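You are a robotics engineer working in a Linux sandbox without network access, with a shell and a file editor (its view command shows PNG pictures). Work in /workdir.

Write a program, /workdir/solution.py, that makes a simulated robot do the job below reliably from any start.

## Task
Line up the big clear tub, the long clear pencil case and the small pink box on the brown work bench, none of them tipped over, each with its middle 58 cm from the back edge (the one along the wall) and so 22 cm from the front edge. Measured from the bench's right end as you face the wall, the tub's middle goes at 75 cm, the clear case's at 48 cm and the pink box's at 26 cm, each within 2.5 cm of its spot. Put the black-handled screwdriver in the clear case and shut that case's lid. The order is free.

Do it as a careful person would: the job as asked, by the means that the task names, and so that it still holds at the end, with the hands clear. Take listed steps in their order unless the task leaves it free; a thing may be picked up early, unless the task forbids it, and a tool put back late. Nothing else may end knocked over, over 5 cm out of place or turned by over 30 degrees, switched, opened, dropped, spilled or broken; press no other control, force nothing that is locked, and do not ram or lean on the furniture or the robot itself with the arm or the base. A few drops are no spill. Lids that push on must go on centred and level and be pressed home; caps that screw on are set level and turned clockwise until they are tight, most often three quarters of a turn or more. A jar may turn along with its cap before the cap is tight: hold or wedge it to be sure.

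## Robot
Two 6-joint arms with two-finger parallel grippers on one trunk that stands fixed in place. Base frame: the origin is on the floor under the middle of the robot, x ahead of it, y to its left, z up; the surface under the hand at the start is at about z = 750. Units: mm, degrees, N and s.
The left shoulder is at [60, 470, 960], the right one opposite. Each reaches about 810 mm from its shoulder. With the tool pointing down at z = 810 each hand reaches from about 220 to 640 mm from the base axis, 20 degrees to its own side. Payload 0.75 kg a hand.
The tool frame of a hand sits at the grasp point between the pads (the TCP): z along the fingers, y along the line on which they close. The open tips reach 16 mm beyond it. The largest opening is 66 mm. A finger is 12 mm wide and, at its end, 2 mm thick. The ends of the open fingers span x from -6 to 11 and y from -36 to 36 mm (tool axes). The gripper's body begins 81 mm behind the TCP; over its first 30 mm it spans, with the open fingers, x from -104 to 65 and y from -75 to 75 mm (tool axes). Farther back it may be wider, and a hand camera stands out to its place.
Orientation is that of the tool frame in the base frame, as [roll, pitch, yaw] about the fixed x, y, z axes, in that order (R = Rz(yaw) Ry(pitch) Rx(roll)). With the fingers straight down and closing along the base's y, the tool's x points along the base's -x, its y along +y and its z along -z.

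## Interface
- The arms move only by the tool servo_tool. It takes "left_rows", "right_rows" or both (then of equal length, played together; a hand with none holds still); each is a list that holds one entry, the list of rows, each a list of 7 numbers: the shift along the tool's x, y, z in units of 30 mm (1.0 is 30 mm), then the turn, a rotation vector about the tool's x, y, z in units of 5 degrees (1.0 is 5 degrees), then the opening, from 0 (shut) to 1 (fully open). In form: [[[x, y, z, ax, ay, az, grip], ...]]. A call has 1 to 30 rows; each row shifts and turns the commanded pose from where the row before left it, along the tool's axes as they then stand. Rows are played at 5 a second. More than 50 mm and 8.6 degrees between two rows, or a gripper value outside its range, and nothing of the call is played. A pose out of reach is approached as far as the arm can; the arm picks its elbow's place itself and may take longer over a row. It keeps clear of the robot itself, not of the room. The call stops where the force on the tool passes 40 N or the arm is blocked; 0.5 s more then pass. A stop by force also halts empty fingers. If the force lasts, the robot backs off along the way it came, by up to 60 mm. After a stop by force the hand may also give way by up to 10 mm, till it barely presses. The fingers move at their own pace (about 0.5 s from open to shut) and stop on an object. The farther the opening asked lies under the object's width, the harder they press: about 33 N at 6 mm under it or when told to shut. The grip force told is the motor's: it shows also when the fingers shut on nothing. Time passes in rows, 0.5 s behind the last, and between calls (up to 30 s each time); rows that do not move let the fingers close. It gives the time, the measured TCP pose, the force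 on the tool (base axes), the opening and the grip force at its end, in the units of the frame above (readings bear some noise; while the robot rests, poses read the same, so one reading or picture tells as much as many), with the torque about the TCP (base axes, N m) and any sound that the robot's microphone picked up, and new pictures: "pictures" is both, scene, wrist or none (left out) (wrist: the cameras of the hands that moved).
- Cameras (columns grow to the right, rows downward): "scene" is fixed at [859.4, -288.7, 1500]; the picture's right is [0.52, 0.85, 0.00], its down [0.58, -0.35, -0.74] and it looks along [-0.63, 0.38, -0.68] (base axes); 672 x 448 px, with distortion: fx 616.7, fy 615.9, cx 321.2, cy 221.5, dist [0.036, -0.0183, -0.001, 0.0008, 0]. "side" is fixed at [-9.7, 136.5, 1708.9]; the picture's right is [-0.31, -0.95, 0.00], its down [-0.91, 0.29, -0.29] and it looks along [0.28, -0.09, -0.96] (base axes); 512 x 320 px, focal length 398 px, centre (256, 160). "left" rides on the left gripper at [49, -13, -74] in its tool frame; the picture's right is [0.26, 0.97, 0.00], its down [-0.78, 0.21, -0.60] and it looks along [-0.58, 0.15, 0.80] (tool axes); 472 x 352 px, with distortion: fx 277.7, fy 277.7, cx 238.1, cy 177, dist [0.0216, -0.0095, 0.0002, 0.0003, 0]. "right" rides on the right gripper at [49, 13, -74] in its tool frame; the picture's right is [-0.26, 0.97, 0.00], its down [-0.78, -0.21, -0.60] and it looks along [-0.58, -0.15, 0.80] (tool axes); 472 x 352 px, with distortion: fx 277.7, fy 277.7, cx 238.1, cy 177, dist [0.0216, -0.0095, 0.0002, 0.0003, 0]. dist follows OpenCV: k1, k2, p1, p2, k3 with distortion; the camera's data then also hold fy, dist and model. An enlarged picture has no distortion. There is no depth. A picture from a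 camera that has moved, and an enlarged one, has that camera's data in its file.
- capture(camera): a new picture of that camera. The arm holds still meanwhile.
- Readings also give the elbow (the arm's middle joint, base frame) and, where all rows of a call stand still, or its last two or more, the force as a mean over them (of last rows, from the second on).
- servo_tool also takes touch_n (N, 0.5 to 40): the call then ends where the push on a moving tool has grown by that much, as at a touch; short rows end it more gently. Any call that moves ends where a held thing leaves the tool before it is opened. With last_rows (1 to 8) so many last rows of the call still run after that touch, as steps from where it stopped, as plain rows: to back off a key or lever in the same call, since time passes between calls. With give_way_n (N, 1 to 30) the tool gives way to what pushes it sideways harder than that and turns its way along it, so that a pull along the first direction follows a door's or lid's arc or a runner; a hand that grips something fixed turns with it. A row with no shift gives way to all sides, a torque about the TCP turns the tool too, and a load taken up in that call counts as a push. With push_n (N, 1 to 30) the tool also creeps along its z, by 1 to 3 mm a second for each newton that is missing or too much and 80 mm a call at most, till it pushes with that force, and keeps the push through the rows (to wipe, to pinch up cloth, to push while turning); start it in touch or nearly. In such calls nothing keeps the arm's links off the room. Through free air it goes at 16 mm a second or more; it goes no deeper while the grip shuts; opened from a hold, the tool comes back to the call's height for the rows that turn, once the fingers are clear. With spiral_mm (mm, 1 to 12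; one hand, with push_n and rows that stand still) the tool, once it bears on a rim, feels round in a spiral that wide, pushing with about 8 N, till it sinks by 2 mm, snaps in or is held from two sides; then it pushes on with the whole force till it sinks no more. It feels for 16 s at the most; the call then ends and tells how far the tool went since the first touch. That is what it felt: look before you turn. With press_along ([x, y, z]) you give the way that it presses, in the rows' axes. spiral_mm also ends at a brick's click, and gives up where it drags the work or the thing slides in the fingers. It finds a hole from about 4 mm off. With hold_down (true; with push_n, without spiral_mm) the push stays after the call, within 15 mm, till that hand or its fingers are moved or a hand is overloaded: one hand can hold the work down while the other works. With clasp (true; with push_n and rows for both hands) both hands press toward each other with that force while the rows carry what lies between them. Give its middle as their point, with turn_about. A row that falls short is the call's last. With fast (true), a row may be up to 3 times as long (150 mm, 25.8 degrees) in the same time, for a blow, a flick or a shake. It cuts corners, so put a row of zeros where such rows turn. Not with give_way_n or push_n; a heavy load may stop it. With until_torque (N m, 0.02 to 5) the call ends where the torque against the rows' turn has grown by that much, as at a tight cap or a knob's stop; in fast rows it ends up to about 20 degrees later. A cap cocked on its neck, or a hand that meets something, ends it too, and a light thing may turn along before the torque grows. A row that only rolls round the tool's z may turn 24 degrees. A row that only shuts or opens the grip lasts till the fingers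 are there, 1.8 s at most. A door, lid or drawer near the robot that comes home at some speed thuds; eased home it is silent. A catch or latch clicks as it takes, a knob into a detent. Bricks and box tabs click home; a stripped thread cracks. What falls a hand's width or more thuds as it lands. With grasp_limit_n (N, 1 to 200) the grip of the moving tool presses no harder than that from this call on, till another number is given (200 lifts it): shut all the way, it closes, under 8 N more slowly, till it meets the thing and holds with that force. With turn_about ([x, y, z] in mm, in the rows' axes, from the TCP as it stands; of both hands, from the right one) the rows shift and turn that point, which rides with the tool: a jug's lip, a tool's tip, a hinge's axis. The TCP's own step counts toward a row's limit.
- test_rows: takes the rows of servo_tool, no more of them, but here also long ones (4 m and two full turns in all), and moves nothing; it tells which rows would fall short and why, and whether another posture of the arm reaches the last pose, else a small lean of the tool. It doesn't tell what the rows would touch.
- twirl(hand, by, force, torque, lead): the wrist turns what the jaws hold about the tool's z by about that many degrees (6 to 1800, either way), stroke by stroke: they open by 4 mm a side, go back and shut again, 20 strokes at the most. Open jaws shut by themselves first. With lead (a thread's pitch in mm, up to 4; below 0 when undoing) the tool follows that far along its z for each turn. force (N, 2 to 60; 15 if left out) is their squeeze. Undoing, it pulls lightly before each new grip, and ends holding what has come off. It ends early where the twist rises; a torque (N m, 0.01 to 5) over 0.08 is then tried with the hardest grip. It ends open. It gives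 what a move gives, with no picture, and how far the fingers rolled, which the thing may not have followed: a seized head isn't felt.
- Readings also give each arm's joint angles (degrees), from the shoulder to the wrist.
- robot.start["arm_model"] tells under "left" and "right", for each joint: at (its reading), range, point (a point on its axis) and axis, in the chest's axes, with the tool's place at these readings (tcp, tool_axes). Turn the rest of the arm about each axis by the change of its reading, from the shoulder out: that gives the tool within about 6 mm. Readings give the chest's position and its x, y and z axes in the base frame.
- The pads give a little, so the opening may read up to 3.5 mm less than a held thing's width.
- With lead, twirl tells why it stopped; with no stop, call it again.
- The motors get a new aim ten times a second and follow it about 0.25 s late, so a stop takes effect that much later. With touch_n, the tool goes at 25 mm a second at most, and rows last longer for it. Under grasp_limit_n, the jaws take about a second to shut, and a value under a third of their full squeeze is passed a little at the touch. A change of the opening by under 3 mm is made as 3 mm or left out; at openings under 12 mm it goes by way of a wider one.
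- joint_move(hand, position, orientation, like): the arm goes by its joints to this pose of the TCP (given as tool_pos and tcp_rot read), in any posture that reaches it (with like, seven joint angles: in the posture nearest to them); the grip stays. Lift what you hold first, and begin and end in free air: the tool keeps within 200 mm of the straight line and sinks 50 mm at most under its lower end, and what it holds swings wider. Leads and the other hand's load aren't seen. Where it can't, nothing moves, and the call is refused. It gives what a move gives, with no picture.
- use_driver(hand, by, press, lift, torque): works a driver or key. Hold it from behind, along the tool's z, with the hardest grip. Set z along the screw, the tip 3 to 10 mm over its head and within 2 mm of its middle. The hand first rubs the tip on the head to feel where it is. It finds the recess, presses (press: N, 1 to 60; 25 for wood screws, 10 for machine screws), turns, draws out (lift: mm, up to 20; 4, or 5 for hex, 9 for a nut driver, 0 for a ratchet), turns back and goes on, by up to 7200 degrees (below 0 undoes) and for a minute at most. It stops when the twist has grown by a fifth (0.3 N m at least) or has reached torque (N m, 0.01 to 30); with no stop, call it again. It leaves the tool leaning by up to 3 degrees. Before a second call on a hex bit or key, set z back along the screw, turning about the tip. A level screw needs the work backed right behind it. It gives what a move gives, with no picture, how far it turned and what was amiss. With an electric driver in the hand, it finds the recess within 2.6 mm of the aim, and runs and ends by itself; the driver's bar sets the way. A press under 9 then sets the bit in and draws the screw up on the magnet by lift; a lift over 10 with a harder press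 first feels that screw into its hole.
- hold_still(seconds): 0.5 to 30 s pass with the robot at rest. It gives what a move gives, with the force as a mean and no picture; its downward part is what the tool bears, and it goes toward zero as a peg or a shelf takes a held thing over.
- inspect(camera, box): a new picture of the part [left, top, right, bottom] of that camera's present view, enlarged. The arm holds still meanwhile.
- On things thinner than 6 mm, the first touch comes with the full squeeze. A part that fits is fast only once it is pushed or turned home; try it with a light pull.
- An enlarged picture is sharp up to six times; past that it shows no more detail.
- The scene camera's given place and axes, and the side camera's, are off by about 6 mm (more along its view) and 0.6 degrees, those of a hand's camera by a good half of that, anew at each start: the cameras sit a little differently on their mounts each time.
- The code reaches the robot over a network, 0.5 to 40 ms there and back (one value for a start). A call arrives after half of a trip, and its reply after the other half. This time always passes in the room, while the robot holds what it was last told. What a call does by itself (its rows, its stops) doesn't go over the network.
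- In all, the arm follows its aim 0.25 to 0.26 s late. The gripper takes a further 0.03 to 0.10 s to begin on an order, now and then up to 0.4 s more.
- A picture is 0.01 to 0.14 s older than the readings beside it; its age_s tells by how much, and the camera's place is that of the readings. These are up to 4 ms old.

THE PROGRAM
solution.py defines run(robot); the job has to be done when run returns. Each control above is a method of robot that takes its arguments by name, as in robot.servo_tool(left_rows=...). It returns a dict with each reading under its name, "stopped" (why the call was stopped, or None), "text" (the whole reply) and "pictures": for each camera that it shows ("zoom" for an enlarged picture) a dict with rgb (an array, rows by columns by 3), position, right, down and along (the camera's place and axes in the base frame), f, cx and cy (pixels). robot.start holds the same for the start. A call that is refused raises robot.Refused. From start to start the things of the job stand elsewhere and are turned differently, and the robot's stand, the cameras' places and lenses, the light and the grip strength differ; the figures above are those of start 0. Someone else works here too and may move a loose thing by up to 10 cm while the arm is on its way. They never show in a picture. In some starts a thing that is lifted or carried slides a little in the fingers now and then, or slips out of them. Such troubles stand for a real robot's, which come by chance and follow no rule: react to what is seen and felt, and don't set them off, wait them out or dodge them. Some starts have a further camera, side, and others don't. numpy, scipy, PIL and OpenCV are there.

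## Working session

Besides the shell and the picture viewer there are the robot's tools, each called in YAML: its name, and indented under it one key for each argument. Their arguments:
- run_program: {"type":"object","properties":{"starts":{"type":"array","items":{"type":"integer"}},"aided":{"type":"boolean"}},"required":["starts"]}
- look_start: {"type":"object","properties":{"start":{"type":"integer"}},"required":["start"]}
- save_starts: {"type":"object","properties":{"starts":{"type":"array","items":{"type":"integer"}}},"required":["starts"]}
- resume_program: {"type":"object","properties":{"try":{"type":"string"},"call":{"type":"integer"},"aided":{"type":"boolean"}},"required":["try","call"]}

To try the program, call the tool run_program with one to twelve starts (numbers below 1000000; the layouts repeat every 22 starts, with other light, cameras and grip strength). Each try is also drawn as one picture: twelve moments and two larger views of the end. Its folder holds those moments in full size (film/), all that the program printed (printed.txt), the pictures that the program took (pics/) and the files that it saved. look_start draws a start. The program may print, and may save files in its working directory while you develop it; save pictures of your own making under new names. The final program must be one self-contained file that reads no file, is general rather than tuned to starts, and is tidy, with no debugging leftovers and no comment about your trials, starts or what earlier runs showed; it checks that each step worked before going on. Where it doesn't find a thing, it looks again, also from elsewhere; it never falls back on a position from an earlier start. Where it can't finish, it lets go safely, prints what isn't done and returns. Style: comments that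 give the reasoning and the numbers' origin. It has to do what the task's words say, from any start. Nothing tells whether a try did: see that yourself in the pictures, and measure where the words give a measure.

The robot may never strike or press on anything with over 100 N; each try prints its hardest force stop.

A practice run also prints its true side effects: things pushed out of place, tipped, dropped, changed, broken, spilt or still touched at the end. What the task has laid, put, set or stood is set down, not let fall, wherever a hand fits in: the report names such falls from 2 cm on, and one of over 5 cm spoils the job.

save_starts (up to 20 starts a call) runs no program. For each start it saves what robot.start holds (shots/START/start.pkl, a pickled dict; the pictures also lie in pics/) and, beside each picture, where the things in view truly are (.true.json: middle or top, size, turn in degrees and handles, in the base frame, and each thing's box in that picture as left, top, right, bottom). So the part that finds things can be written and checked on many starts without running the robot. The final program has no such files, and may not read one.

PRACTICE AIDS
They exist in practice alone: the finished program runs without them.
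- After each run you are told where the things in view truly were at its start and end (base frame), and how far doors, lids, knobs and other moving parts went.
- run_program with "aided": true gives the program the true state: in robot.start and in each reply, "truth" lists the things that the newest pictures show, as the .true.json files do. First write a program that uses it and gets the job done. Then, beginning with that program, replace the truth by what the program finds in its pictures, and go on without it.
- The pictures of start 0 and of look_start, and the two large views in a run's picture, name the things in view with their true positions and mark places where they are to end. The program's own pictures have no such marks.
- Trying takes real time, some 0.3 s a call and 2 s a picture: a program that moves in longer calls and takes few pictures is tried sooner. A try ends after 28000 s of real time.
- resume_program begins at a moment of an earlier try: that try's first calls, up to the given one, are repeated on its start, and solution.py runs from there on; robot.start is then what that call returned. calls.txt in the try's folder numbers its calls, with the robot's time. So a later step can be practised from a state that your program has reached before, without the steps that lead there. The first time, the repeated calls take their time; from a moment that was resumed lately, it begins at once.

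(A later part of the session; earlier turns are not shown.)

```bash
cd /workdir; ls; wc -l dev/p*.py; cat dev/p1_shapes.py
```

```text
dev
pics
runs
shots
solution.py
start0
  209 dev/p1_shapes.py
  352 dev/p2_see.py
  249 dev/p3_arm.py
  614 dev/p4_job.py
 1424 total
"""Line up the tub, the pencil case and the pink box, put the screwdriver in the case and shut it.

Seeing: the outline of a 3-D model of each thing is fitted to colour edges in the pictures. One Kalman
filter holds the places of the things and of the bench's corner, and the error of every camera and hand.
Handling: open boxes are pinched by a wall and carried just above the bench. The hinge is stiffer than the
case's hold on the bench, so one hand holds the case while the other pushes the lid over.
Control: look, do the first step that is still missing, look again; a failed step is simply missing still.

Units are mm and degrees. A pose on the bench is (x, y, yaw) in the base frame.
"""
from collections import Counter
from dataclasses import dataclass
from itertools import product
from typing import Callable

import cv2
import numpy as np
from scipy.linalg import block_diag
from scipy.spatial import cKDTree
from scipy.spatial.transform import Rotation

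BENCH_Z = 750.0
# The middles' spots from the task, as (from the front edge, from the right end).
SPOTS = {"case": (220, 480), "pink box": (220, 260), "tub": (220, 750)}


class StepFailed(Exception):
    """A step did not go as planned; the job looks again and plans anew."""


# ---------------------------------------------------------------- geometry

def turn(rotvec):
    return cv2.Rodrigues(np.radians(np.asarray(rotvec, float)))[0]


def wrap(angle, period=360):
    return (angle + period / 2) % period - period / 2


def place(points, pose):
    """Points of a thing's own frame (z up from the bench) in the base frame."""
    return np.asarray(points, float) @ turn([0, 0, pose[2]]).T + [pose[0], pose[1], BENCH_Z]


def beside(pose, x, y, yaw=0):
    """The pose that lies at (x, y, yaw) in the frame of `pose`."""
    return np.r_[place([x, y, 0], pose)[:2], pose[2] + yaw]


def relative(pose, frame):
    return np.r_[(np.r_[pose[:2] - frame[:2], 0] @ turn([0, 0, frame[2]]))[:2], wrap(pose[2] - frame[2])]


def along(corners, step, closed=True):
    """Evenly spaced points on a polygon, and their tangents."""
    corners = np.asarray(corners, float)
    if closed:
        corners = np.vstack([corners, corners[:1]])
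    sides = np.diff(corners, axis=0)
    lengths = np.linalg.norm(sides, axis=1)
    run = np.r_[0, np.cumsum(lengths)]
    at = np.arange(step / 2, run[-1], step)
    i = np.searchsorted(run, at) - 1
    tangents = sides[i] / lengths[i, None]
    return corners[i] + tangents * (at - run[i])[:, None], tangents


def skin(ring, other, step=5):
    """Points on the surface stretched between two polygons."""
    layers = int(np.linalg.norm(ring - other, axis=1).max() / step) + 2
    return np.vstack([along(ring + k * (other - ring), step)[0] for k in np.linspace(0, 1, layers)])


def rounded_rectangle(half_x, half_y, radius, z):
    angles = np.radians(np.arange(4)[:, None] * 90 + np.linspace(0, 90, 4)).ravel()
    x = np.repeat([1, -1, -1, 1], 4) * (half_x - radius) + radius * np.cos(angles)
    y = np.repeat([1, 1, -1, -1], 4) * (half_y - radius) + radius * np.sin(angles)
    return np.c_[x, y, np.full(16, z)]


def squircle(half, z):
    angles = np.radians(np.arange(0, 360, 7.5))
    x, y = np.cos(angles), np.sin(angles)
    radii = half / (np.abs(x) ** 3.25 + np.abs(y) ** 3.25) ** (1 / 3.25)
    return np.c_[radii * x, radii * y, np.full(len(angles), z)]


# ---------------------------------------------------------------- models (sizes measured on the things)

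# Weights on log(red, green, blue) that make a thing brighter than what surrounds it. Ratios of channels
# ignore shadows and colour cast; wood is poor in blue, while plastic, steel and the floor are not. WOOD
# counts brightness as well, to set the bench off from the darker stool beside it; BLACK counts nothing else.
PALE, DARK, WOOD, BLACK = (-0.7, 0, 1), (-1, 0, 0.6), (1.5, 0, -1), (-1, 0, 0)


# How well the pixels on a thing (log colours) suit it, from 0 to 1.
def looks_black(logs):
    return np.mean((np.ptp(logs, axis=1) < 0.4) & (logs.mean(1) < np.log(130)))


def looks_pink(logs):
    """Magenta against green measures 0.03 to 0.11 on the pink box and under 0.02 on the clear case."""
    return np.clip(np.median(logs @ [0.5, -1, 0.5]) / 0.03, 0.3, 1)


def looks_clear(logs):
    return np.clip((0.055 - np.median(logs @ [0.5, -1, 0.5])) / 0.03, 0.3, 1)


def looks_wooden(logs):
    """The bench lights the side of the robot's plate brown as well, but leaves it darker than 55."""
    return min(1, np.mean((logs[:, 0] > np.log(63)) & (logs[:, 0] > logs[:, 2] + 0.1)) / 0.7)   # allowing for shadows


@dataclass
class Shape:
    hulls: list                # convex parts, whose joint silhouette shows as a step in the tint
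    tint: tuple
    contrast: float            # the step in the tint that counts as half an edge
    spacing: float             # of the outline's sample points
    cloud: np.ndarray = None   # surface points, for clearances
    edges: tuple = ()          # (points, tangents) of further steps, the bright side on their left
    ridges: tuple = ()         # (points, tangents) of thin pale lines
    core: np.ndarray = None    # points whose colour is judged,
    looks: Callable = None     # and the judge
    period: float = 360        # the turn after which it looks the same
    yaw_step: float = 6        # of the search; moves the outline's far end by about 5 mm a half step


@dataclass
class Box:
    """A shallow box with a hinged lid. Its long side runs along y; the hinge is on the +x side."""
    half_x: float
    half_y: float
    height: float
    looks: Callable

    def shape(self, lid_angle):
        def ring(z):
            return rounded_rectangle(self.half_x, self.half_y, 6.5, z)

        hinge = np.array([self.half_x + 0.5, 0, self.height])
        foot, rim = ring(0.7), ring(self.height)
        lid_rim, lid_top, lid_spine = [(points - hinge) @ turn([0, lid_angle, 0]).T + hinge for points in
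                                       (rim, ring(self.height + 7), ring(self.height + 7) * [0, 1, 1])]
        cloud = np.vstack([skin(foot, rim), skin(lid_rim, lid_top), skin(lid_top, lid_spine)])
        if lid_angle == 0:
            return Shape([np.vstack([foot, lid_top])], PALE, 0.08, 5, cloud, core=cloud[::5], looks=self.looks)
        # The rim shows as a light line, except along the hinge.
        points, tangents = along(rounded_rectangle(self.half_x - 0.8, self.half_y - 0.8, 5.7, self.height), 5)
        free = points[:, 0] < self.half_x - 3
        return Shape([np.vstack([foot, rim]), np.vstack([lid_rim, lid_top])], PALE, 0.08, 5, cloud,
                     ridges=[(points[free], tangents[free])], core=cloud[::5], looks=self.looks)


BOXES = {"case": Box(32.2, 97.3, 18.8, looks_clear), "pink box": Box(36.2, 51.7, 20.8, looks_pink)}
LID_OPEN = 115


def tub_shape():
    top, skirt, wall, foot = squircle(111.3, 103), squircle(111.3, 95.3), squircle(108, 95.3), squircle(90.3, 4)
    return Shape([np.vstack([top, skirt]), np.vstack([wall, foot])], PALE, 0.05, 8, skin(top, foot, 7),
                 period=90, yaw_step=15)


def screwdriver_shape():
    """134 mm long, its tip toward +x."""
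    angles = np.radians(np.arange(0, 360, 30))
    rings = [np.c_[np.full(12, x), radius * np.cos(angles), 8 + radius * np.sin(angles)]
             for x, radius in ((-67.5, 6), (-63, 8.5), (-38, 9), (4, 7.6), (10, 3.5))]
    shaft = along([[13, 0, 8], [67, 0, 8]], 3, closed=False)
    cloud = np.vstack([skin(a, b) for a, b in zip(rings, rings[1:])] + [shaft[0]])
    core = np.array(list(product(range(-60, 1, 6), (-3, 0, 3), [8])))
    return Shape([np.vstack(rings)], DARK, 0.13, 3, cloud, ridges=[shaft], core=core, looks=looks_black, yaw_step=8)


def bench_shape(front=True, end=True):
    """The brown top's front edge and right end, in a frame at their corner."""
    lines = [[[0, 830, 0], [0, 10, 0]]] * int(front) + [[[10, 0, 0], [780, 0, 0]]] * int(end)
    edges = [along(line, 8, closed=False) for line in lines]
    core = np.vstack([points + inset * np.abs(tangents[:, [1, 0, 2]]) for points, tangents in edges
                      for inset in (5, 15, 25)])
    return Shape([], WOOD, 0.2, 8, edges=edges, core=core, looks=looks_wooden, yaw_step=3)


# A finger is a wedge. Its cross-sections at the tip and 56 mm behind, in the tool frame, fingers shut:
FINGER_TIP = np.array([[0.5, 0.4, 16], [9.7, 0.4, 16], [9.7, 3, 16], [0.5, 3, 16]])
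FINGER_ROOT = np.array([[-19, 5.6, -40], [22, 5.6, -40], [22, 23.5, -40], [-19, 12, -40]])
TIP = np.array([5.0, 0, 16])   # the point between the fingertips


def finger_rings(gap, length):
    rings = np.array([FINGER_TIP, FINGER_TIP + length / 56 * (FINGER_ROOT - FINGER_TIP)]) + [0, gap / 2, 0]
    return rings, rings * [1, -1, 1]


def fingers_shape(gap, length):
    return Shape([np.vstack(rings) for rings in finger_rings(gap, length)], BLACK, 0.15, 2)


def hand_cloud(gap):
    """Surface points of the hand in the tool frame: the fingers on their way from `gap` to shut, and the
    body, a cross of the fingers' rail and the camera brackets whose spans the robot's description gives."""
    fingers = [skin(*rings, 6) for opening in (gap, 0) for rings in finger_rings(opening, 70)]
    body = [[x, y, z] for x, y, z in product(np.linspace(-104, 65, 18), np.linspace(-75, 75, 16), (-81, -96, -111))
            if abs(x) < 28 or abs(y) < 28]
    return np.vstack(fingers + [body])
```

```bash
cd /workdir; cat dev/p2_see.py
```

```text
# ---------------------------------------------------------------- fitting models to pictures

NO_ERROR = np.zeros(6)
RIDGE_CONTRAST = 0.07
GLARE = np.log(190)   # in the blue channel; under a lamp's reflection nothing can be told apart


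class View:
    """A picture with its camera. An `error` is how the camera truly lies against its given place: a
    rotation vector about `pivot`, then a shift. A hand's camera has the TCP as its pivot."""

    def __init__(self, camera, picture, eye=None, axes=None, pivot=None):
        self.camera = camera
        self.eye = np.array(picture["position"] if eye is None else eye, float)
        self.axes = picture_axes(picture) if axes is None else axes
        self.pivot = self.eye if pivot is None else pivot
        self.focal = np.array([picture["f"], picture.get("fy", picture["f"])])
        self.centre = np.array([picture["cx"], picture["cy"]])
        self.radial = picture.get("dist", (0, 0))[:2]
        self.logs = np.log(cv2.GaussianBlur(picture["rgb"].astype(np.float32), (0, 0), 0.7) + 8)
        self.usable = np.zeros(self.logs.shape[:2], bool)
        self.usable[3:-3, 3:-3] = True
        # Nothing that is sought is deep blue, but the tub's loose lid is, and it has the tub's outline.
        self.hide(cv2.blur(self.logs[..., 2] - self.logs[..., 0], (3, 3)) > 0.6, 4)

    def hide(self, mask, margin):
        self.usable &= cv2.dilate(np.uint8(mask), np.ones((2 * margin + 1,) * 2, np.uint8)) == 0

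    def channel(self, tint):
        return self.logs @ np.float32(tint)

    def local(self, points, error):
        return ((points - self.pivot - error[3:]) @ turn(error[:3]) + self.pivot - self.eye) @ self.axes.T

    def pixels(self, points, error):
        local = self.local(points, error)
        rays = local[..., :2] / np.maximum(local[..., 2:], 1)
        r2 = np.minimum((rays * rays).sum(-1, keepdims=True), 1.5)   # the lens model ends with the picture
        return rays * (1 + self.radial[0] * r2 + self.radial[1] * r2 * r2) * self.focal + self.centre

    def scale(self, pose):
        """Pixels per mm at a place on the bench."""
        return self.focal[0] / np.linalg.norm(place([0, 0, 0], pose) - self.eye)

    def shows(self, pixels):
        height, width = self.usable.shape
        column, row = np.clip(np.round(pixels), 0, [width - 1, height - 1]).astype(int).T
        return self.usable[row, column]

    def colour_match(self, shape, state):
        if shape.looks is None:
            return 1
        pixels = self.pixels(place(shape.core, state[:3]), state[3:])
        column, row = np.round(pixels[self.shows(pixels)]).astype(int).T
        return shape.looks(self.logs[row, column]) if len(row) else 0


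def picture_axes(picture):
    return Rotation.from_matrix([picture["right"], picture["down"], picture["along"]]).as_matrix()


def outline(view, shape, pose, error):
    """The outline as the camera sees it: model points, tangents, pixels, outward normals, ridge flags."""
    def project(points):
        return view.pixels(place(points, pose), error)

    contours = [hull[cv2.convexHull(np.float32(project(hull)), clockwise=True, returnPoints=False).ravel()]
                for hull in shape.hulls]
    lines = []
    for contour in contours:
        points, tangents = along(contour, shape.spacing)
        pixels, free = project(points), np.ones(len(points), bool)
        for other in contours:
            if other is not contour:   # drop what the other part covers, or all but touches
                corners = project(other)
                normals = (np.roll(corners, -1, 0) - corners)[:, ::-1] * [-1, 1]
                normals /= np.maximum(np.hypot(*normals.T), 1e-9)[:, None]
                free &= (pixels @ normals.T - (corners * normals).sum(1)).max(1) > 2 * view.scale(pose)
        lines.append((points[free], tangents[free]))
    lines += [*shape.edges, *shape.ridges]
    points, tangents = (np.vstack(column) for column in zip(*lines))
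    is_ridge = np.arange(len(points)) >= len(points) - sum(len(p) for p, _ in shape.ridges)
    pixels = project(points)
    normals = (project(points + tangents) - pixels)[:, ::-1] * [-1, 1]
    return points, tangents, pixels, normals / np.maximum(np.hypot(*normals.T), 1e-9)[:, None], is_ridge


def search(view, shape, low, high, yaws, error, keep=4):
    """The poses, with their middle between `low` and `high`, where the outline lies best on edges."""
    scale = view.scale(np.r_[(low + high) / 2, 0])
    slack = int(np.clip(round(3.3 * scale), 1, 6))   # px, for the grid's steps and the camera's tilt
    channel = cv2.GaussianBlur(view.channel(shape.tint), (0, 0), 0.7)
    gx, gy = cv2.Sobel(channel, -1, 1, 0, scale=-0.25), cv2.Sobel(channel, -1, 0, 1, scale=-0.25)
    size = np.hypot(gx, gy) + 1e-6
    strength = size ** 2 / (size ** 2 + shape.contrast ** 2) * view.usable
    disc = cv2.getStructuringElement(cv2.MORPH_ELLIPSE, (2 * slack + 1,) * 2)
    maps = []
    for angle in np.arange(16) * np.pi / 8:   # one map of edges for each direction of the normal
        edges = np.float32(strength * np.maximum((gx * np.cos(angle) + gy * np.sin(angle)) / size, 0) ** 8)
        maps.append(cv2.GaussianBlur(cv2.dilate(cv2.blur(edges, (3, 3)), disc), (0, 0), slack / 2))
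    maps = np.array(maps) - np.mean(maps, 0)   # clutter has edges of all directions and so cancels
    maps[:, ~view.usable] = 0.1                # hidden points count a little
    height, width = view.usable.shape

    # Within a tile an eighth of the camera's distance wide, the outline only shifts with the thing.
    tile = 4 * int(np.clip(view.focal[0] / scale / 32, 6, 30))
    shifts = np.float32(list(product(np.arange(-tile / 2, tile / 2, 4), repeat=2)))
    found = []
    for x, y in product(*(np.arange(a + tile / 2, b + tile / 2, tile) for a, b in zip(low, high))):
        for yaw in yaws:
            points, _, pixels, normals, is_ridge = outline(view, shape, (x, y, yaw), error)
            if view.shows(pixels).mean() < 0.05:
                break
            use = np.flatnonzero(~is_ridge)[::1 + len(points) // 90]
            points, pixels, normals = place(points[use], (x, y, yaw)), pixels[use], normals[use]
            slopes = np.float32([view.pixels(points + step, error) - pixels for step in np.eye(3)[:2]])
            moved = (shifts @ slopes.reshape(2, -1)).reshape(len(shifts), -1, 2) + np.float32(pixels + 0.5)
            column, row = np.clip(moved, 0, np.float32([width - 1, height - 1])).astype(np.int32).transpose(2, 0, 1)
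            direction = np.round(np.arctan2(normals[:, 1], normals[:, 0]) * 8 / np.pi).astype(np.int32) % 16
            scores = maps.ravel()[(direction * height + row) * width + column].mean(1)
            found.append((scores.max(), *(shifts[scores.argmax()] + (x, y)), yaw))
    best = []
    for _, *pose in sorted(found, reverse=True)[:300]:
        if all(np.linalg.norm(pose[:2] - b[:2]) > 12 or abs(wrap(pose[2] - b[2], shape.period)) > 15 for b in best):
            best.append(np.array(pose))
    return best[:keep]


@dataclass
class Fit:
    state: np.ndarray         # the pose (3 numbers) and the camera's error (6)
    information: np.ndarray   # what the edges tell about the state, as A and b of: x'Ax/2 - b'x
    pull: np.ndarray
    score: float              # 0 to 1: how much of the visible outline lies on edges
    evidence: float           # the same for the whole outline, with hidden parts left in doubt


def measure(view, shape, state, reach):
    """Find the edge within `reach` px of each outline point, and linearise those offsets."""
    points, tangents, pixels, normals, is_ridge = outline(view, shape, state[:3], state[3:])
    shown = view.shows(pixels)
    if shown.sum() < 12:
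        return None
    all_kinds = np.where(is_ridge, 4, np.round(np.arctan2(tangents[:, 1], tangents[:, 0]) * 2 / np.pi) % 4).astype(int)
    points, pixels, normals, is_ridge = (a[shown] for a in (points, pixels, normals, is_ridge))
    flank = int(np.clip(round(1.6 * view.scale(state[:3])), 2, 5))   # px from a ridge to the ground beside it
    across = np.arange(-reach - 1 - flank, reach + 2 + flank)[:, None, None] * normals[:, None, None]
    lengthwise = np.array([-2, 0, 2])[:, None] * (normals[:, ::-1] * [1, -1])[:, None, None]
    grid = np.float32(pixels[:, None, None] + across + lengthwise).reshape(len(points), -1, 2)
    colours = cv2.remap(view.logs, grid, None, cv2.INTER_LINEAR, borderMode=cv2.BORDER_REPLICATE)
    colours = colours.reshape(len(points), -1, 3, 3).mean(2)
    profiles = np.where(is_ridge[:, None], colours @ PALE, colours @ shape.tint)
    contrast = np.where(is_ridge, RIDGE_CONTRAST, shape.contrast)[:, None]

    def at(k):
        return profiles[:, flank + k:flank + k + 2 * reach + 3]

    ridge = at(0) - 0.75 * np.maximum(at(-flank), at(flank)) - 0.25 * np.minimum(at(-flank), at(flank))
    response = np.maximum(np.where(is_ridge[:, None], ridge, at(-1) - at(1)), 0)
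    before, here, after = response[:, :-2], response[:, 1:-1], response[:, 2:]
    strength = here ** 2 / (here ** 2 + contrast ** 2) * (here >= before) * (here >= after)
    nearness = np.exp(-np.linspace(-1, 1, 2 * reach + 1) ** 2)
    best = np.arange(len(points)), (strength * nearness).argmax(1)
    bend = np.minimum(before[best] - 2 * here[best] + after[best], -1e-6)
    offsets = best[1] - reach + np.clip(0.5 * (before[best] - after[best]) / bend, -0.5, 0.5)

    slopes = np.array([((view.pixels(place(points, s[:3]), s[3:]) - pixels) * normals).sum(1) / 0.05
                       for s in state + 0.05 * np.eye(9)]).T
    weights = (strength * nearness)[best] / (1 + (2 * offsets / reach) ** 2) / (reach / 2) ** 2
    # Blur moves all steps in or out alike, by up to a pixel. Left in, that shift would pass for distance.
    shared = weights * ~is_ridge
    weighted = slopes.T * weights - np.outer(slopes.T @ shared, shared) / (shared.sum() + 1)
    information = weighted @ slopes

    hits, kinds = np.zeros(len(shown)), all_kinds
    hits[shown] = strength[best] * np.exp(-(offsets / max(1.5, 1.2 * view.scale(state[:3]))) ** 2 / 2)
    shown[shown] = colours[..., 2].min(1) < GLARE

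    def rating(doubt):
        """A geometric mean over the four sides and the ridges: an outline that has slid along a long side
        still matches that side, but must not rate well. A hidden point counts as `doubt` of a point that
        is neither hit nor missed."""
        counts = np.bincount(kinds, np.where(shown, 1, doubt), 5) + 1e-6
        means = np.bincount(kinds, np.where(shown, hits, doubt * 0.4), 5) / counts
        return colour * np.exp(np.average(np.log(means + 0.04), weights=counts ** 0.5))

    colour = view.colour_match(shape, state)
    return Fit(state, information, information @ state + weighted @ offsets, rating(0.05), rating(0.7))


def align(view, shape, start, mean, covariance, reaches):
    """Gauss-Newton from `start` onto the edges, under a Gaussian prior. None if it leaves the picture."""
    prior, state = np.linalg.inv(covariance), start
    for reach in reaches:
        fit = measure(view, shape, state, reach)
        if fit is None:
            return None
        state = np.linalg.solve(fit.information + prior, fit.pull + prior @ mean)
    return measure(view, shape, state, 3)


# ---------------------------------------------------------------- what is known

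# Standard errors, degrees and mm, from the robot's description; touching the bench shows that a hand's
# height is read better than the rest.
FIXED_ERROR = np.repeat([0.5, 4.0], 3)
HAND_ERROR = np.array([2.5, 2.5, 2.5, 3.5, 3.5, 1.5])
PLAY = np.array([0.5, 0.5, 0.5, 1, 1, 0.3])                         # of a hand, from picture to picture
# These keep one fit from counting as exact: a millimetre in the place and at the outline's far end.
MODEL_ERROR = np.diag(np.r_[1, 1, 0.6, [0.1] * 3, [0.5] * 3] ** 2)
BENCH_MODEL_ERROR = np.diag(np.r_[1, 1, 0.08, [0.1] * 3, [0.5] * 3] ** 2)
UNKNOWN = np.diag(np.array([150.0, 150, 60]) ** 2)
WORK_AREA = np.array([150.0, -650]), np.array([750.0, 550])         # all that the hands can reach
SEEN, SURE = 0.47, 0.56   # scores that confirm an expected place, and that establish a new one


class World:
    """A Kalman filter over the poses of the things and the bench, and the errors of the cameras. A thing
    that two cameras see ties them together, so the spots end up in the frame in which the hands work."""

    def __init__(self):
        self.shapes = {name: box.shape(LID_OPEN) for name, box in BOXES.items()}
        self.shapes.update(tub=tub_shape(), screwdriver=screwdriver_shape())
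        blocks = {name: UNKNOWN for name in [*self.shapes, "bench"]}
        blocks.update({name: np.diag(FIXED_ERROR ** 2) for name in ("scene", "side")})
        blocks.update({name: np.diag(HAND_ERROR ** 2) for name in ("left", "right")})
        ends = np.cumsum([len(block) for block in blocks.values()])
        self.slots = {name: np.arange(end - len(blocks[name]), end) for name, end in zip(blocks, ends)}
        self.mean, self.covariance = np.zeros(ends[-1]), block_diag(*blocks.values())
        self.found = set()
        self.doubtful = set(self.shapes)   # not seen by a hand since they may have moved

    def __getitem__(self, name):
        return self.mean[self.slots[name]]

    def spot(self, name):
        return beside(self["bench"], *SPOTS[name])

    def miss(self, name):
        return np.linalg.norm(self[name][:2] - self.spot(name)[:2])

    def cloud(self, name, pose=None):
        return place(self.shapes[name].cloud, self[name] if pose is None else pose)

    def fade(self, name, kept, fresh):
        slot = self.slots[name]
        self.covariance[slot] *= kept
        self.covariance[:, slot] *= kept
        self.covariance[np.ix_(slot, slot)] += fresh

    def moved_to(self, name, pose):
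        """The thing has been moved; `pose` only says where to look for it."""
        self.mean[self.slots[name]] = pose
        self.fade(name, 0, UNKNOWN)
        self.doubtful.add(name)

    def forget(self, name):
        self.found.discard(name)
        self.doubtful.add(name)

    def hand_moved(self, hand, distance, angle):
        """A hand's error changes with the posture: it is mostly new after 1.5 m or 150 degrees."""
        kept = np.exp(-distance / 1500 - angle / 150)
        self.mean[self.slots[hand]] *= kept
        self.fade(hand, kept, np.diag((1 - kept ** 2) * HAND_ERROR ** 2 + PLAY ** 2))

    def prior(self, name, camera):
        slot = np.r_[self.slots[name], self.slots[camera]]
        model_error = BENCH_MODEL_ERROR if name == "bench" else MODEL_ERROR
        return slot, self.mean[slot], self.covariance[np.ix_(slot, slot)] + model_error

    def surprise(self, name, camera, fit):
        """Chi-square of a fit against what is known."""
        _, mean, covariance = self.prior(name, camera)
        gain = np.linalg.solve(np.eye(9) + fit.information @ covariance, fit.pull - fit.information @ mean)
        misfit = mean + covariance @ gain - fit.state
        return gain @ covariance @ gain + misfit @ fit.information @ misfit

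    def absorb(self, name, camera, fit):
        slot, mean, covariance = self.prior(name, camera)
        gain = self.covariance[:, slot] @ np.linalg.inv(np.eye(9) + fit.information @ covariance)
        self.mean = self.mean + gain @ (fit.pull - fit.information @ mean)
        self.covariance = self.covariance - gain @ fit.information @ self.covariance[slot]
        self.covariance = (self.covariance + self.covariance.T) / 2
        self.found.add(name)

    def fits(self, view, name, shape, starts):
        """The model aligned from each of the starting poses, with little trust in them."""
        _, mean, covariance = self.prior(name, view.camera)
        loose = block_diag(np.diag([15.0 ** 2, 15 ** 2, 10 ** 2]), covariance[3:, 3:])
        for pose in starts:
            state = np.r_[pose[:2], mean[2] + wrap(pose[2] - mean[2], shape.period), mean[3:]]
            first = np.clip(8 * view.scale(pose), 4, 14)
            fit = align(view, shape, state, state, loose, np.geomspace(first, 3, 8).round().astype(int))
            if fit:
                yield fit

    def starts_near(self, view, name, shape):
        pose = self[name]
        turns = shape.yaw_step * np.arange(-2, 3)
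        return [pose] + search(view, shape, pose[:2] - 36, pose[:2] + 36, pose[2] + turns, self[view.camera], 2)

    def sight(self, view, name):
        """Look for a thing in a picture and take in what is seen. True if it is there."""
        shape, pose = self.shapes[name], self[name]
        area, turns, starts = WORK_AREA, np.arange(0, shape.period, shape.yaw_step), []
        if name in self.found:   # somebody may have pushed it by 10 cm, turning it as well
            area, starts = (pose[:2] - 130, pose[:2] + 130), self.starts_near(view, name, shape)
            if name in BOXES and name not in self.doubtful:
                turns = np.arange(-48, 49, shape.yaw_step)
        starts += search(view, shape, *area, pose[2] + turns, self[view.camera])
        candidates = []
        for fit in self.fits(view, name, shape, starts):
            expected = (name in self.found and np.abs(fit.state[:3] - pose).max() < 30
                        and self.surprise(name, view.camera, fit) < 30)
            on_bench = relative(fit.state[:3], self["bench"])[0] > 5   # the gap before it looks like a handle
            if on_bench and (expected and fit.score > SEEN or fit.evidence > SURE):
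                candidates.append((fit.evidence * (1.15 if expected else 1), expected, fit))
        if not candidates:
            return False
        _, expected, fit = max(candidates, key=lambda candidate: candidate[0])
        if not expected:
            self.moved_to(name, fit.state[:3])
        self.absorb(name, view.camera, fit)
        if view.camera in ("left", "right"):
            self.doubtful.discard(name)
        return True

    def sight_bench(self, view):
        """The same for the bench's edges. Seen from outside, an edge is hidden by the robot's own plate
        or hard to tell from the slab's lower edge, so only cameras on its inner side count."""
        known = "bench" in self.found
        if known:
            front, end = relative(np.r_[view.eye[:2], 0], self["bench"])[:2] > 0
            if not (front or end):
                return False
            shape, starts = bench_shape(front, end), [beside(self["bench"], 0, y) for y in (0, -15, 15)]
        else:
            shape = bench_shape()
            starts = search(view, shape, view.eye[:2] - 260, view.eye[:2], (-6, -3, 0, 3, 6), self[view.camera])
        # The plate's edge runs close beside the front edge, so each start is tried at several distances.
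        starts = [beside(start, x, 0) for start in starts for x in (0, -14, 14, -28, 28)]
        fits = [fit for fit in self.fits(view, "bench", shape, starts)
                if fit.score > SEEN and not (known and self.surprise("bench", view.camera, fit) > 30)]
        if not fits:
            return False
        fit = max(fits, key=lambda fit: fit.evidence)
        if not known:
            self.moved_to("bench", fit.state[:3])
        self.absorb("bench", view.camera, fit)
        return True
```

```bash
cd /workdir; cat dev/p3_arm.py
```

```text
# ---------------------------------------------------------------- the arms

TRAVEL_Z = 915   # TCP height for crossing: the tub's rim (854), the tips (16), the arm's lag and a margin
WIDE = 66


def attitude(heading, tilt=0, lean=0):
    """The tool's axes. With all zero the fingers point down and close along y. `tilt` swings the tips
    toward the heading; `lean` rolls the hand about the heading."""
    return Rotation.from_euler("ZXY", [heading, lean, -tilt], degrees=True).as_matrix() @ np.diag([-1.0, 1, -1])


@dataclass
class Stance:
    """A pose of the tool."""
    position: np.ndarray
    axes: np.ndarray

    @classmethod
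    def of_tips(cls, tips, *angles):
        return cls(tips - attitude(*angles) @ TIP, attitude(*angles))

    def shifted(self, x=0, y=0, z=0):
        return Stance(self.position + [x, y, z], self.axes)

    def backed(self, distance):
        return Stance(self.position - distance * self.axes[:, 2], self.axes)

    def carry(self, points):
        return points @ self.axes.T + self.position


class Arm:
    def __init__(self, robot, world, name):
        self.robot, self.world, self.name = robot, world, name
        self.side = 1 if name == "left" else -1
        self.shoulder = np.array([60.0, 470 * self.side, 960])
        self.reply, self.opening = robot.start, WIDE
        self.pick_height = None   # of the TCP when it took what it carries
        self.last_look = self.here()
        # The camera in the tool frame, as described; calibrate() finds how it truly sits.
        self.mount = Stance(np.array([49.0, -13 * self.side, -74]), picture_axes(dict(
            right=[0.256 * self.side, 0.967, 0], down=[-0.775, 0.205 * self.side, -0.597],
            along=[-0.578, 0.153 * self.side, 0.802])))
        self.mount_error = NO_ERROR

    def reading(self, key):
        return np.array(self.reply[f"{self.name}_{key}"], float)

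    def here(self):
        """The tool's true pose: the reading, corrected by the hand's error."""
        error = self.world[self.name]
        axes = Rotation.from_euler("xyz", self.reading("tcp_rot"), degrees=True).as_matrix()
        return Stance(self.reading("tool_pos") + error[3:], turn(error[:3]) @ axes)

    # -- reach (lengths from the arm's model: upper arm 305, forearm 297, wrist to TCP 200)

    def to_wrist(self, stance):
        return stance.backed(200).position - self.shoulder

    def strain(self, stance):
        """0 for an easy posture, 1 or more near a stretched elbow, a joint limit or a straight wrist."""
        wrist = self.to_wrist(stance)
        span = np.linalg.norm(wrist)
        slope = np.arcsin(wrist[2] / span) - np.arccos(np.clip((span ** 2 + 297 ** 2 - 305 ** 2) / (594 * span), -1, 1))
        forearm = Rotation.from_euler("ZY", [np.arctan2(wrist[1], wrist[0]), np.pi / 2 - slope]).as_matrix()
        local = forearm.T @ stance.axes
        pitch = np.degrees(np.arccos(np.clip(local[2, 2], -1, 1)))
        swivel, roll = np.degrees([np.arctan2(local[1, 2], local[0, 2]), np.arctan2(local[2, 1], -local[2, 0])])
        return max(0, (span - 555) / 40, (35 - pitch) / 20, (pitch - 108) / 15, (abs(roll) - 140) / 22,
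                   (abs(swivel) - 50) / 25)

    def within_reach(self, stance, span=580):
        """The stance, drawn toward the shoulder as far as is needed to keep the elbow bent."""
        wrist = self.to_wrist(stance)
        room = np.sqrt(span ** 2 - wrist[2] ** 2) / np.linalg.norm(wrist[:2])
        return stance.shifted(*(wrist[:2] * min(0, room - 1)))

    # -- moving

    def angles(self, stance):
        """Heading, lean and tilt. The heading is taken round the arm's own direction, so that turning
        from one heading to another never runs the wrist's roll into its stop."""
        angles = Rotation.from_matrix(stance.axes @ np.diag([-1.0, 1, -1])).as_euler("ZXY", degrees=True)
        wrist = self.to_wrist(stance)
        outward = np.degrees(np.arctan2(wrist[1], wrist[0]))
        return np.r_[outward + wrap(angles[0] - outward), angles[1:]]

    def rows(self, start, end, step, turn_step):
        first, last = self.angles(start), self.angles(end)
        shift = end.position - start.position
        count = int(max(np.linalg.norm(shift) / step, np.abs(last - first).sum() / turn_step)) + 1
        frames = Rotation.from_euler("ZXY", np.linspace(first, last, count + 1), degrees=True).as_matrix()
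        frames = frames @ np.diag([-1.0, 1, -1])
        return [[*(a.T @ shift / count / 30).tolist(),
                 *(Rotation.from_matrix(a.T @ b).as_rotvec(degrees=True) / 5).tolist(), self.opening / WIDE]
                for a, b in zip(frames, frames[1:])]

    def can_follow(self, stances):
        """The robot's own verdict; it also knows its plate and the other arm."""
        rows = [row for a, b in zip([self.here(), *stances], stances) for row in self.rows(a, b, 400, 60)]
        try:
            return "fall short" not in self.robot.test_rows(**{f"{self.name}_rows": [rows[:30]]})["text"]
        except self.robot.Refused:
            return False

    def play(self, rows):
        for i in range(0, len(rows), 30):
            self.reply = self.robot.servo_tool(**{f"{self.name}_rows": [rows[i:i + 30]]})
            if self.reply["stopped"]:
                raise StepFailed(f"the {self.name} arm was stopped: {self.reply['stopped']}")

    def move(self, stance, step=40, tries=1):
        """Rows add to the commanded pose, so sending what is missing again takes up the joints' friction."""
        for _ in range(tries):
            self.play(self.rows(self.here(), stance, step, 7))
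            if np.linalg.norm(self.here().position - stance.position) < 3:
                break

    def glide(self, stance, step=12, press=14):
        """Follow a straight line in short calls, each aimed from where the hand has truly got to: after a
        reversal the soft joints lag by up to 25 mm, which would bend one long move. It ends short where
        something bears the hand with `press` N."""
        start = self.here().position
        length = np.linalg.norm(stance.position - start)
        way = (stance.position - start) / max(length, 1e-6)
        for _ in range(int((length + 40) / step) + 2):
            done = (self.here().position - start) @ way
            if done > length - 2:
                break
            self.move(Stance(start + way * np.clip(done + step, 0, length), stance.axes), step=8)
            stuck = (self.here().position - start) @ way < done + min(step, length - done) / 3
            if stuck and way[2] < -0.5 and self.reading("contact_force")[2] > press:
                break

    def skim(self, stance):
        """Feel for the surface at the stance and stop about a millimetre over it. Vision gives the height
        only to 3 mm, and fingertips that rest on something stick to it when they shut."""
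        self.glide(stance.shifted(z=9))
        stalls = 0
        for _ in range(10):
            height = self.here().position[2]
            if stalls == 2 or self.reading("contact_force")[2] > 12 or height < stance.position[2] - 7:
                break
            self.move(stance.shifted(z=height - stance.position[2] - 3))
            stalls = stalls + 1 if self.here().position[2] > height - 1.2 else 0
        touch = self.here().position[2]
        for _ in range(16):   # the first steps up only unload the joints
            if self.here().position[2] > touch + 0.7:
                break
            self.move(self.here().shifted(z=2.5))

    def sweep(self, stance):
        """A level move with something in the fingers, in legs short enough to keep its height."""
        start = self.here()
        first, last = self.angles(start), self.angles(stance)
        legs = int(max(np.linalg.norm(stance.position - start.position) / 35, abs(last[0] - first[0]) / 20)) + 1
        for k in np.linspace(0, 1, legs + 1)[1:]:
            heading, lean, back = first + k * (last - first)
            position = start.position + k * (stance.position - start.position)
            self.move(Stance(np.r_[position[:2], stance.position[2]], attitude(heading, -back, lean)), step=12)
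        self.move(stance, step=12)

    def rise(self):
        """Straight up, out of whatever the fingers stand in, and on to the height for crossing."""
        height = self.here().position[2]
        if height < BENCH_Z + 50:
            self.glide(self.here().shifted(z=BENCH_Z + 55 - height))
        for _ in range(3):
            height = self.here().position[2]
            if height < TRAVEL_Z - 15:
                self.move(self.within_reach(self.here().shifted(z=TRAVEL_Z - height), 592))

    def lift_off(self):
        """Leave what the fingertips press on by swinging the whole arm up about its shoulder. In a straight
        lift the wrist would move while the shoulder still sticks, and drag the thing 10 mm along."""
        here = self.here()
        axis = np.cross(self.to_wrist(here), [0, 0, 1])
        swing = turn(7 * axis / np.linalg.norm(axis))
        self.move(Stance(self.shoulder + swing @ (here.position - self.shoulder), swing @ here.axes), step=20)
        self.rise()

    def travel(self, stance):
        self.rise()
        self.opening = WIDE
        if stance.position[2] < TRAVEL_Z:
            self.move(self.within_reach(stance.shifted(z=TRAVEL_Z - stance.position[2])), step=45)
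        self.move(stance, step=45)

    def rest(self):
        """Beside the work, clear of the other arm."""
        stance = Stance(np.array([300.0, 470 * self.side, 1020]), attitude(0))
        if np.linalg.norm(self.here().position - stance.position) > 40:
            self.travel(stance)

    def grip(self, opening):
        self.opening = opening
        self.play([[0, 0, 0, 0, 0, 0, opening / WIDE]])

    def release(self):
        """Open only a little, so that a finger inside a box pushes nothing."""
        self.pick_height = None
        self.grip(max(22, self.reading("finger_gap") + 11))

    # -- the hand's camera

    def capture(self):
        return self.robot.capture(camera=self.name)["pictures"][self.name]

    def finger_view(self, picture):
        """The picture in the tool frame (raised to the bench's height, where models stand)."""
        return View(self.name, picture, self.mount.position + [0, 0, BENCH_Z], self.mount.axes)

    def calibrate(self, pictures):
        """The camera sits some mm off on its mount; the outline of the open fingers tells by how much. In
        the brightest of several pictures only the fingers stay dark, and a floor hides their inner edges."""
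        brightest = np.max([picture["rgb"].max(2, keepdims=True) for picture in pictures], 0)
        view = self.finger_view(dict(pictures[0], rgb=np.maximum(brightest, 65).repeat(3, 2)))
        view.usable[290:] = False   # further back the fingers are no plain wedges
        shape = fingers_shape(WIDE - 1.5, 70)   # blur widens what is dark
        prior = np.diag(np.repeat([0.001, 0.25, 3], 3) ** 2)
        fits = [align(view, shape, np.r_[np.zeros(6), shift @ self.mount.axes], np.zeros(9), prior, (14, 9, 6, 4, 3, 3))
                for shift in np.array(list(product((-4, 0, 4), (-4, 0, 4), (-7, 0, 7))))]
        best = max(filter(None, fits), key=lambda fit: fit.score, default=None)
        if best and best.score > SEEN:
            self.mount_error = best.state[3:]

    def view(self, picture=None):
        picture = picture or self.capture()
        axes = picture_axes(picture).T @ self.mount.axes
        tool = Stance(picture["position"] - axes @ self.mount.position, axes)
        angle = np.degrees(Rotation.from_matrix(self.last_look.axes.T @ axes).magnitude())
        self.world.hand_moved(self.name, np.linalg.norm(tool.position - self.last_look.position), angle)
        self.last_look = tool
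        view = View(self.name, picture, tool.carry(self.mount.position + self.mount_error[3:]),
                    self.mount.axes @ turn(self.mount_error[:3]).T @ axes.T, tool.position)
        own, mask = self.finger_view(picture), np.zeros(view.usable.shape, np.uint8)
        for hull in fingers_shape(self.reading("finger_gap"), 80).hulls:
            corners = own.pixels(hull + [0, 0, BENCH_Z], self.mount_error)
            cv2.fillConvexPoly(mask, cv2.convexHull(np.int32(corners)), 1)
        view.hide(mask, 6)
        return view

    def watching(self, point, axes, distance):
        """The stance that has `point` in the free upper part of the picture, `distance` past the TCP."""
        offset = np.array([49 - 0.36 * (distance + 74), 0, distance])
        return self.within_reach(Stance(point - axes @ offset, axes))
```

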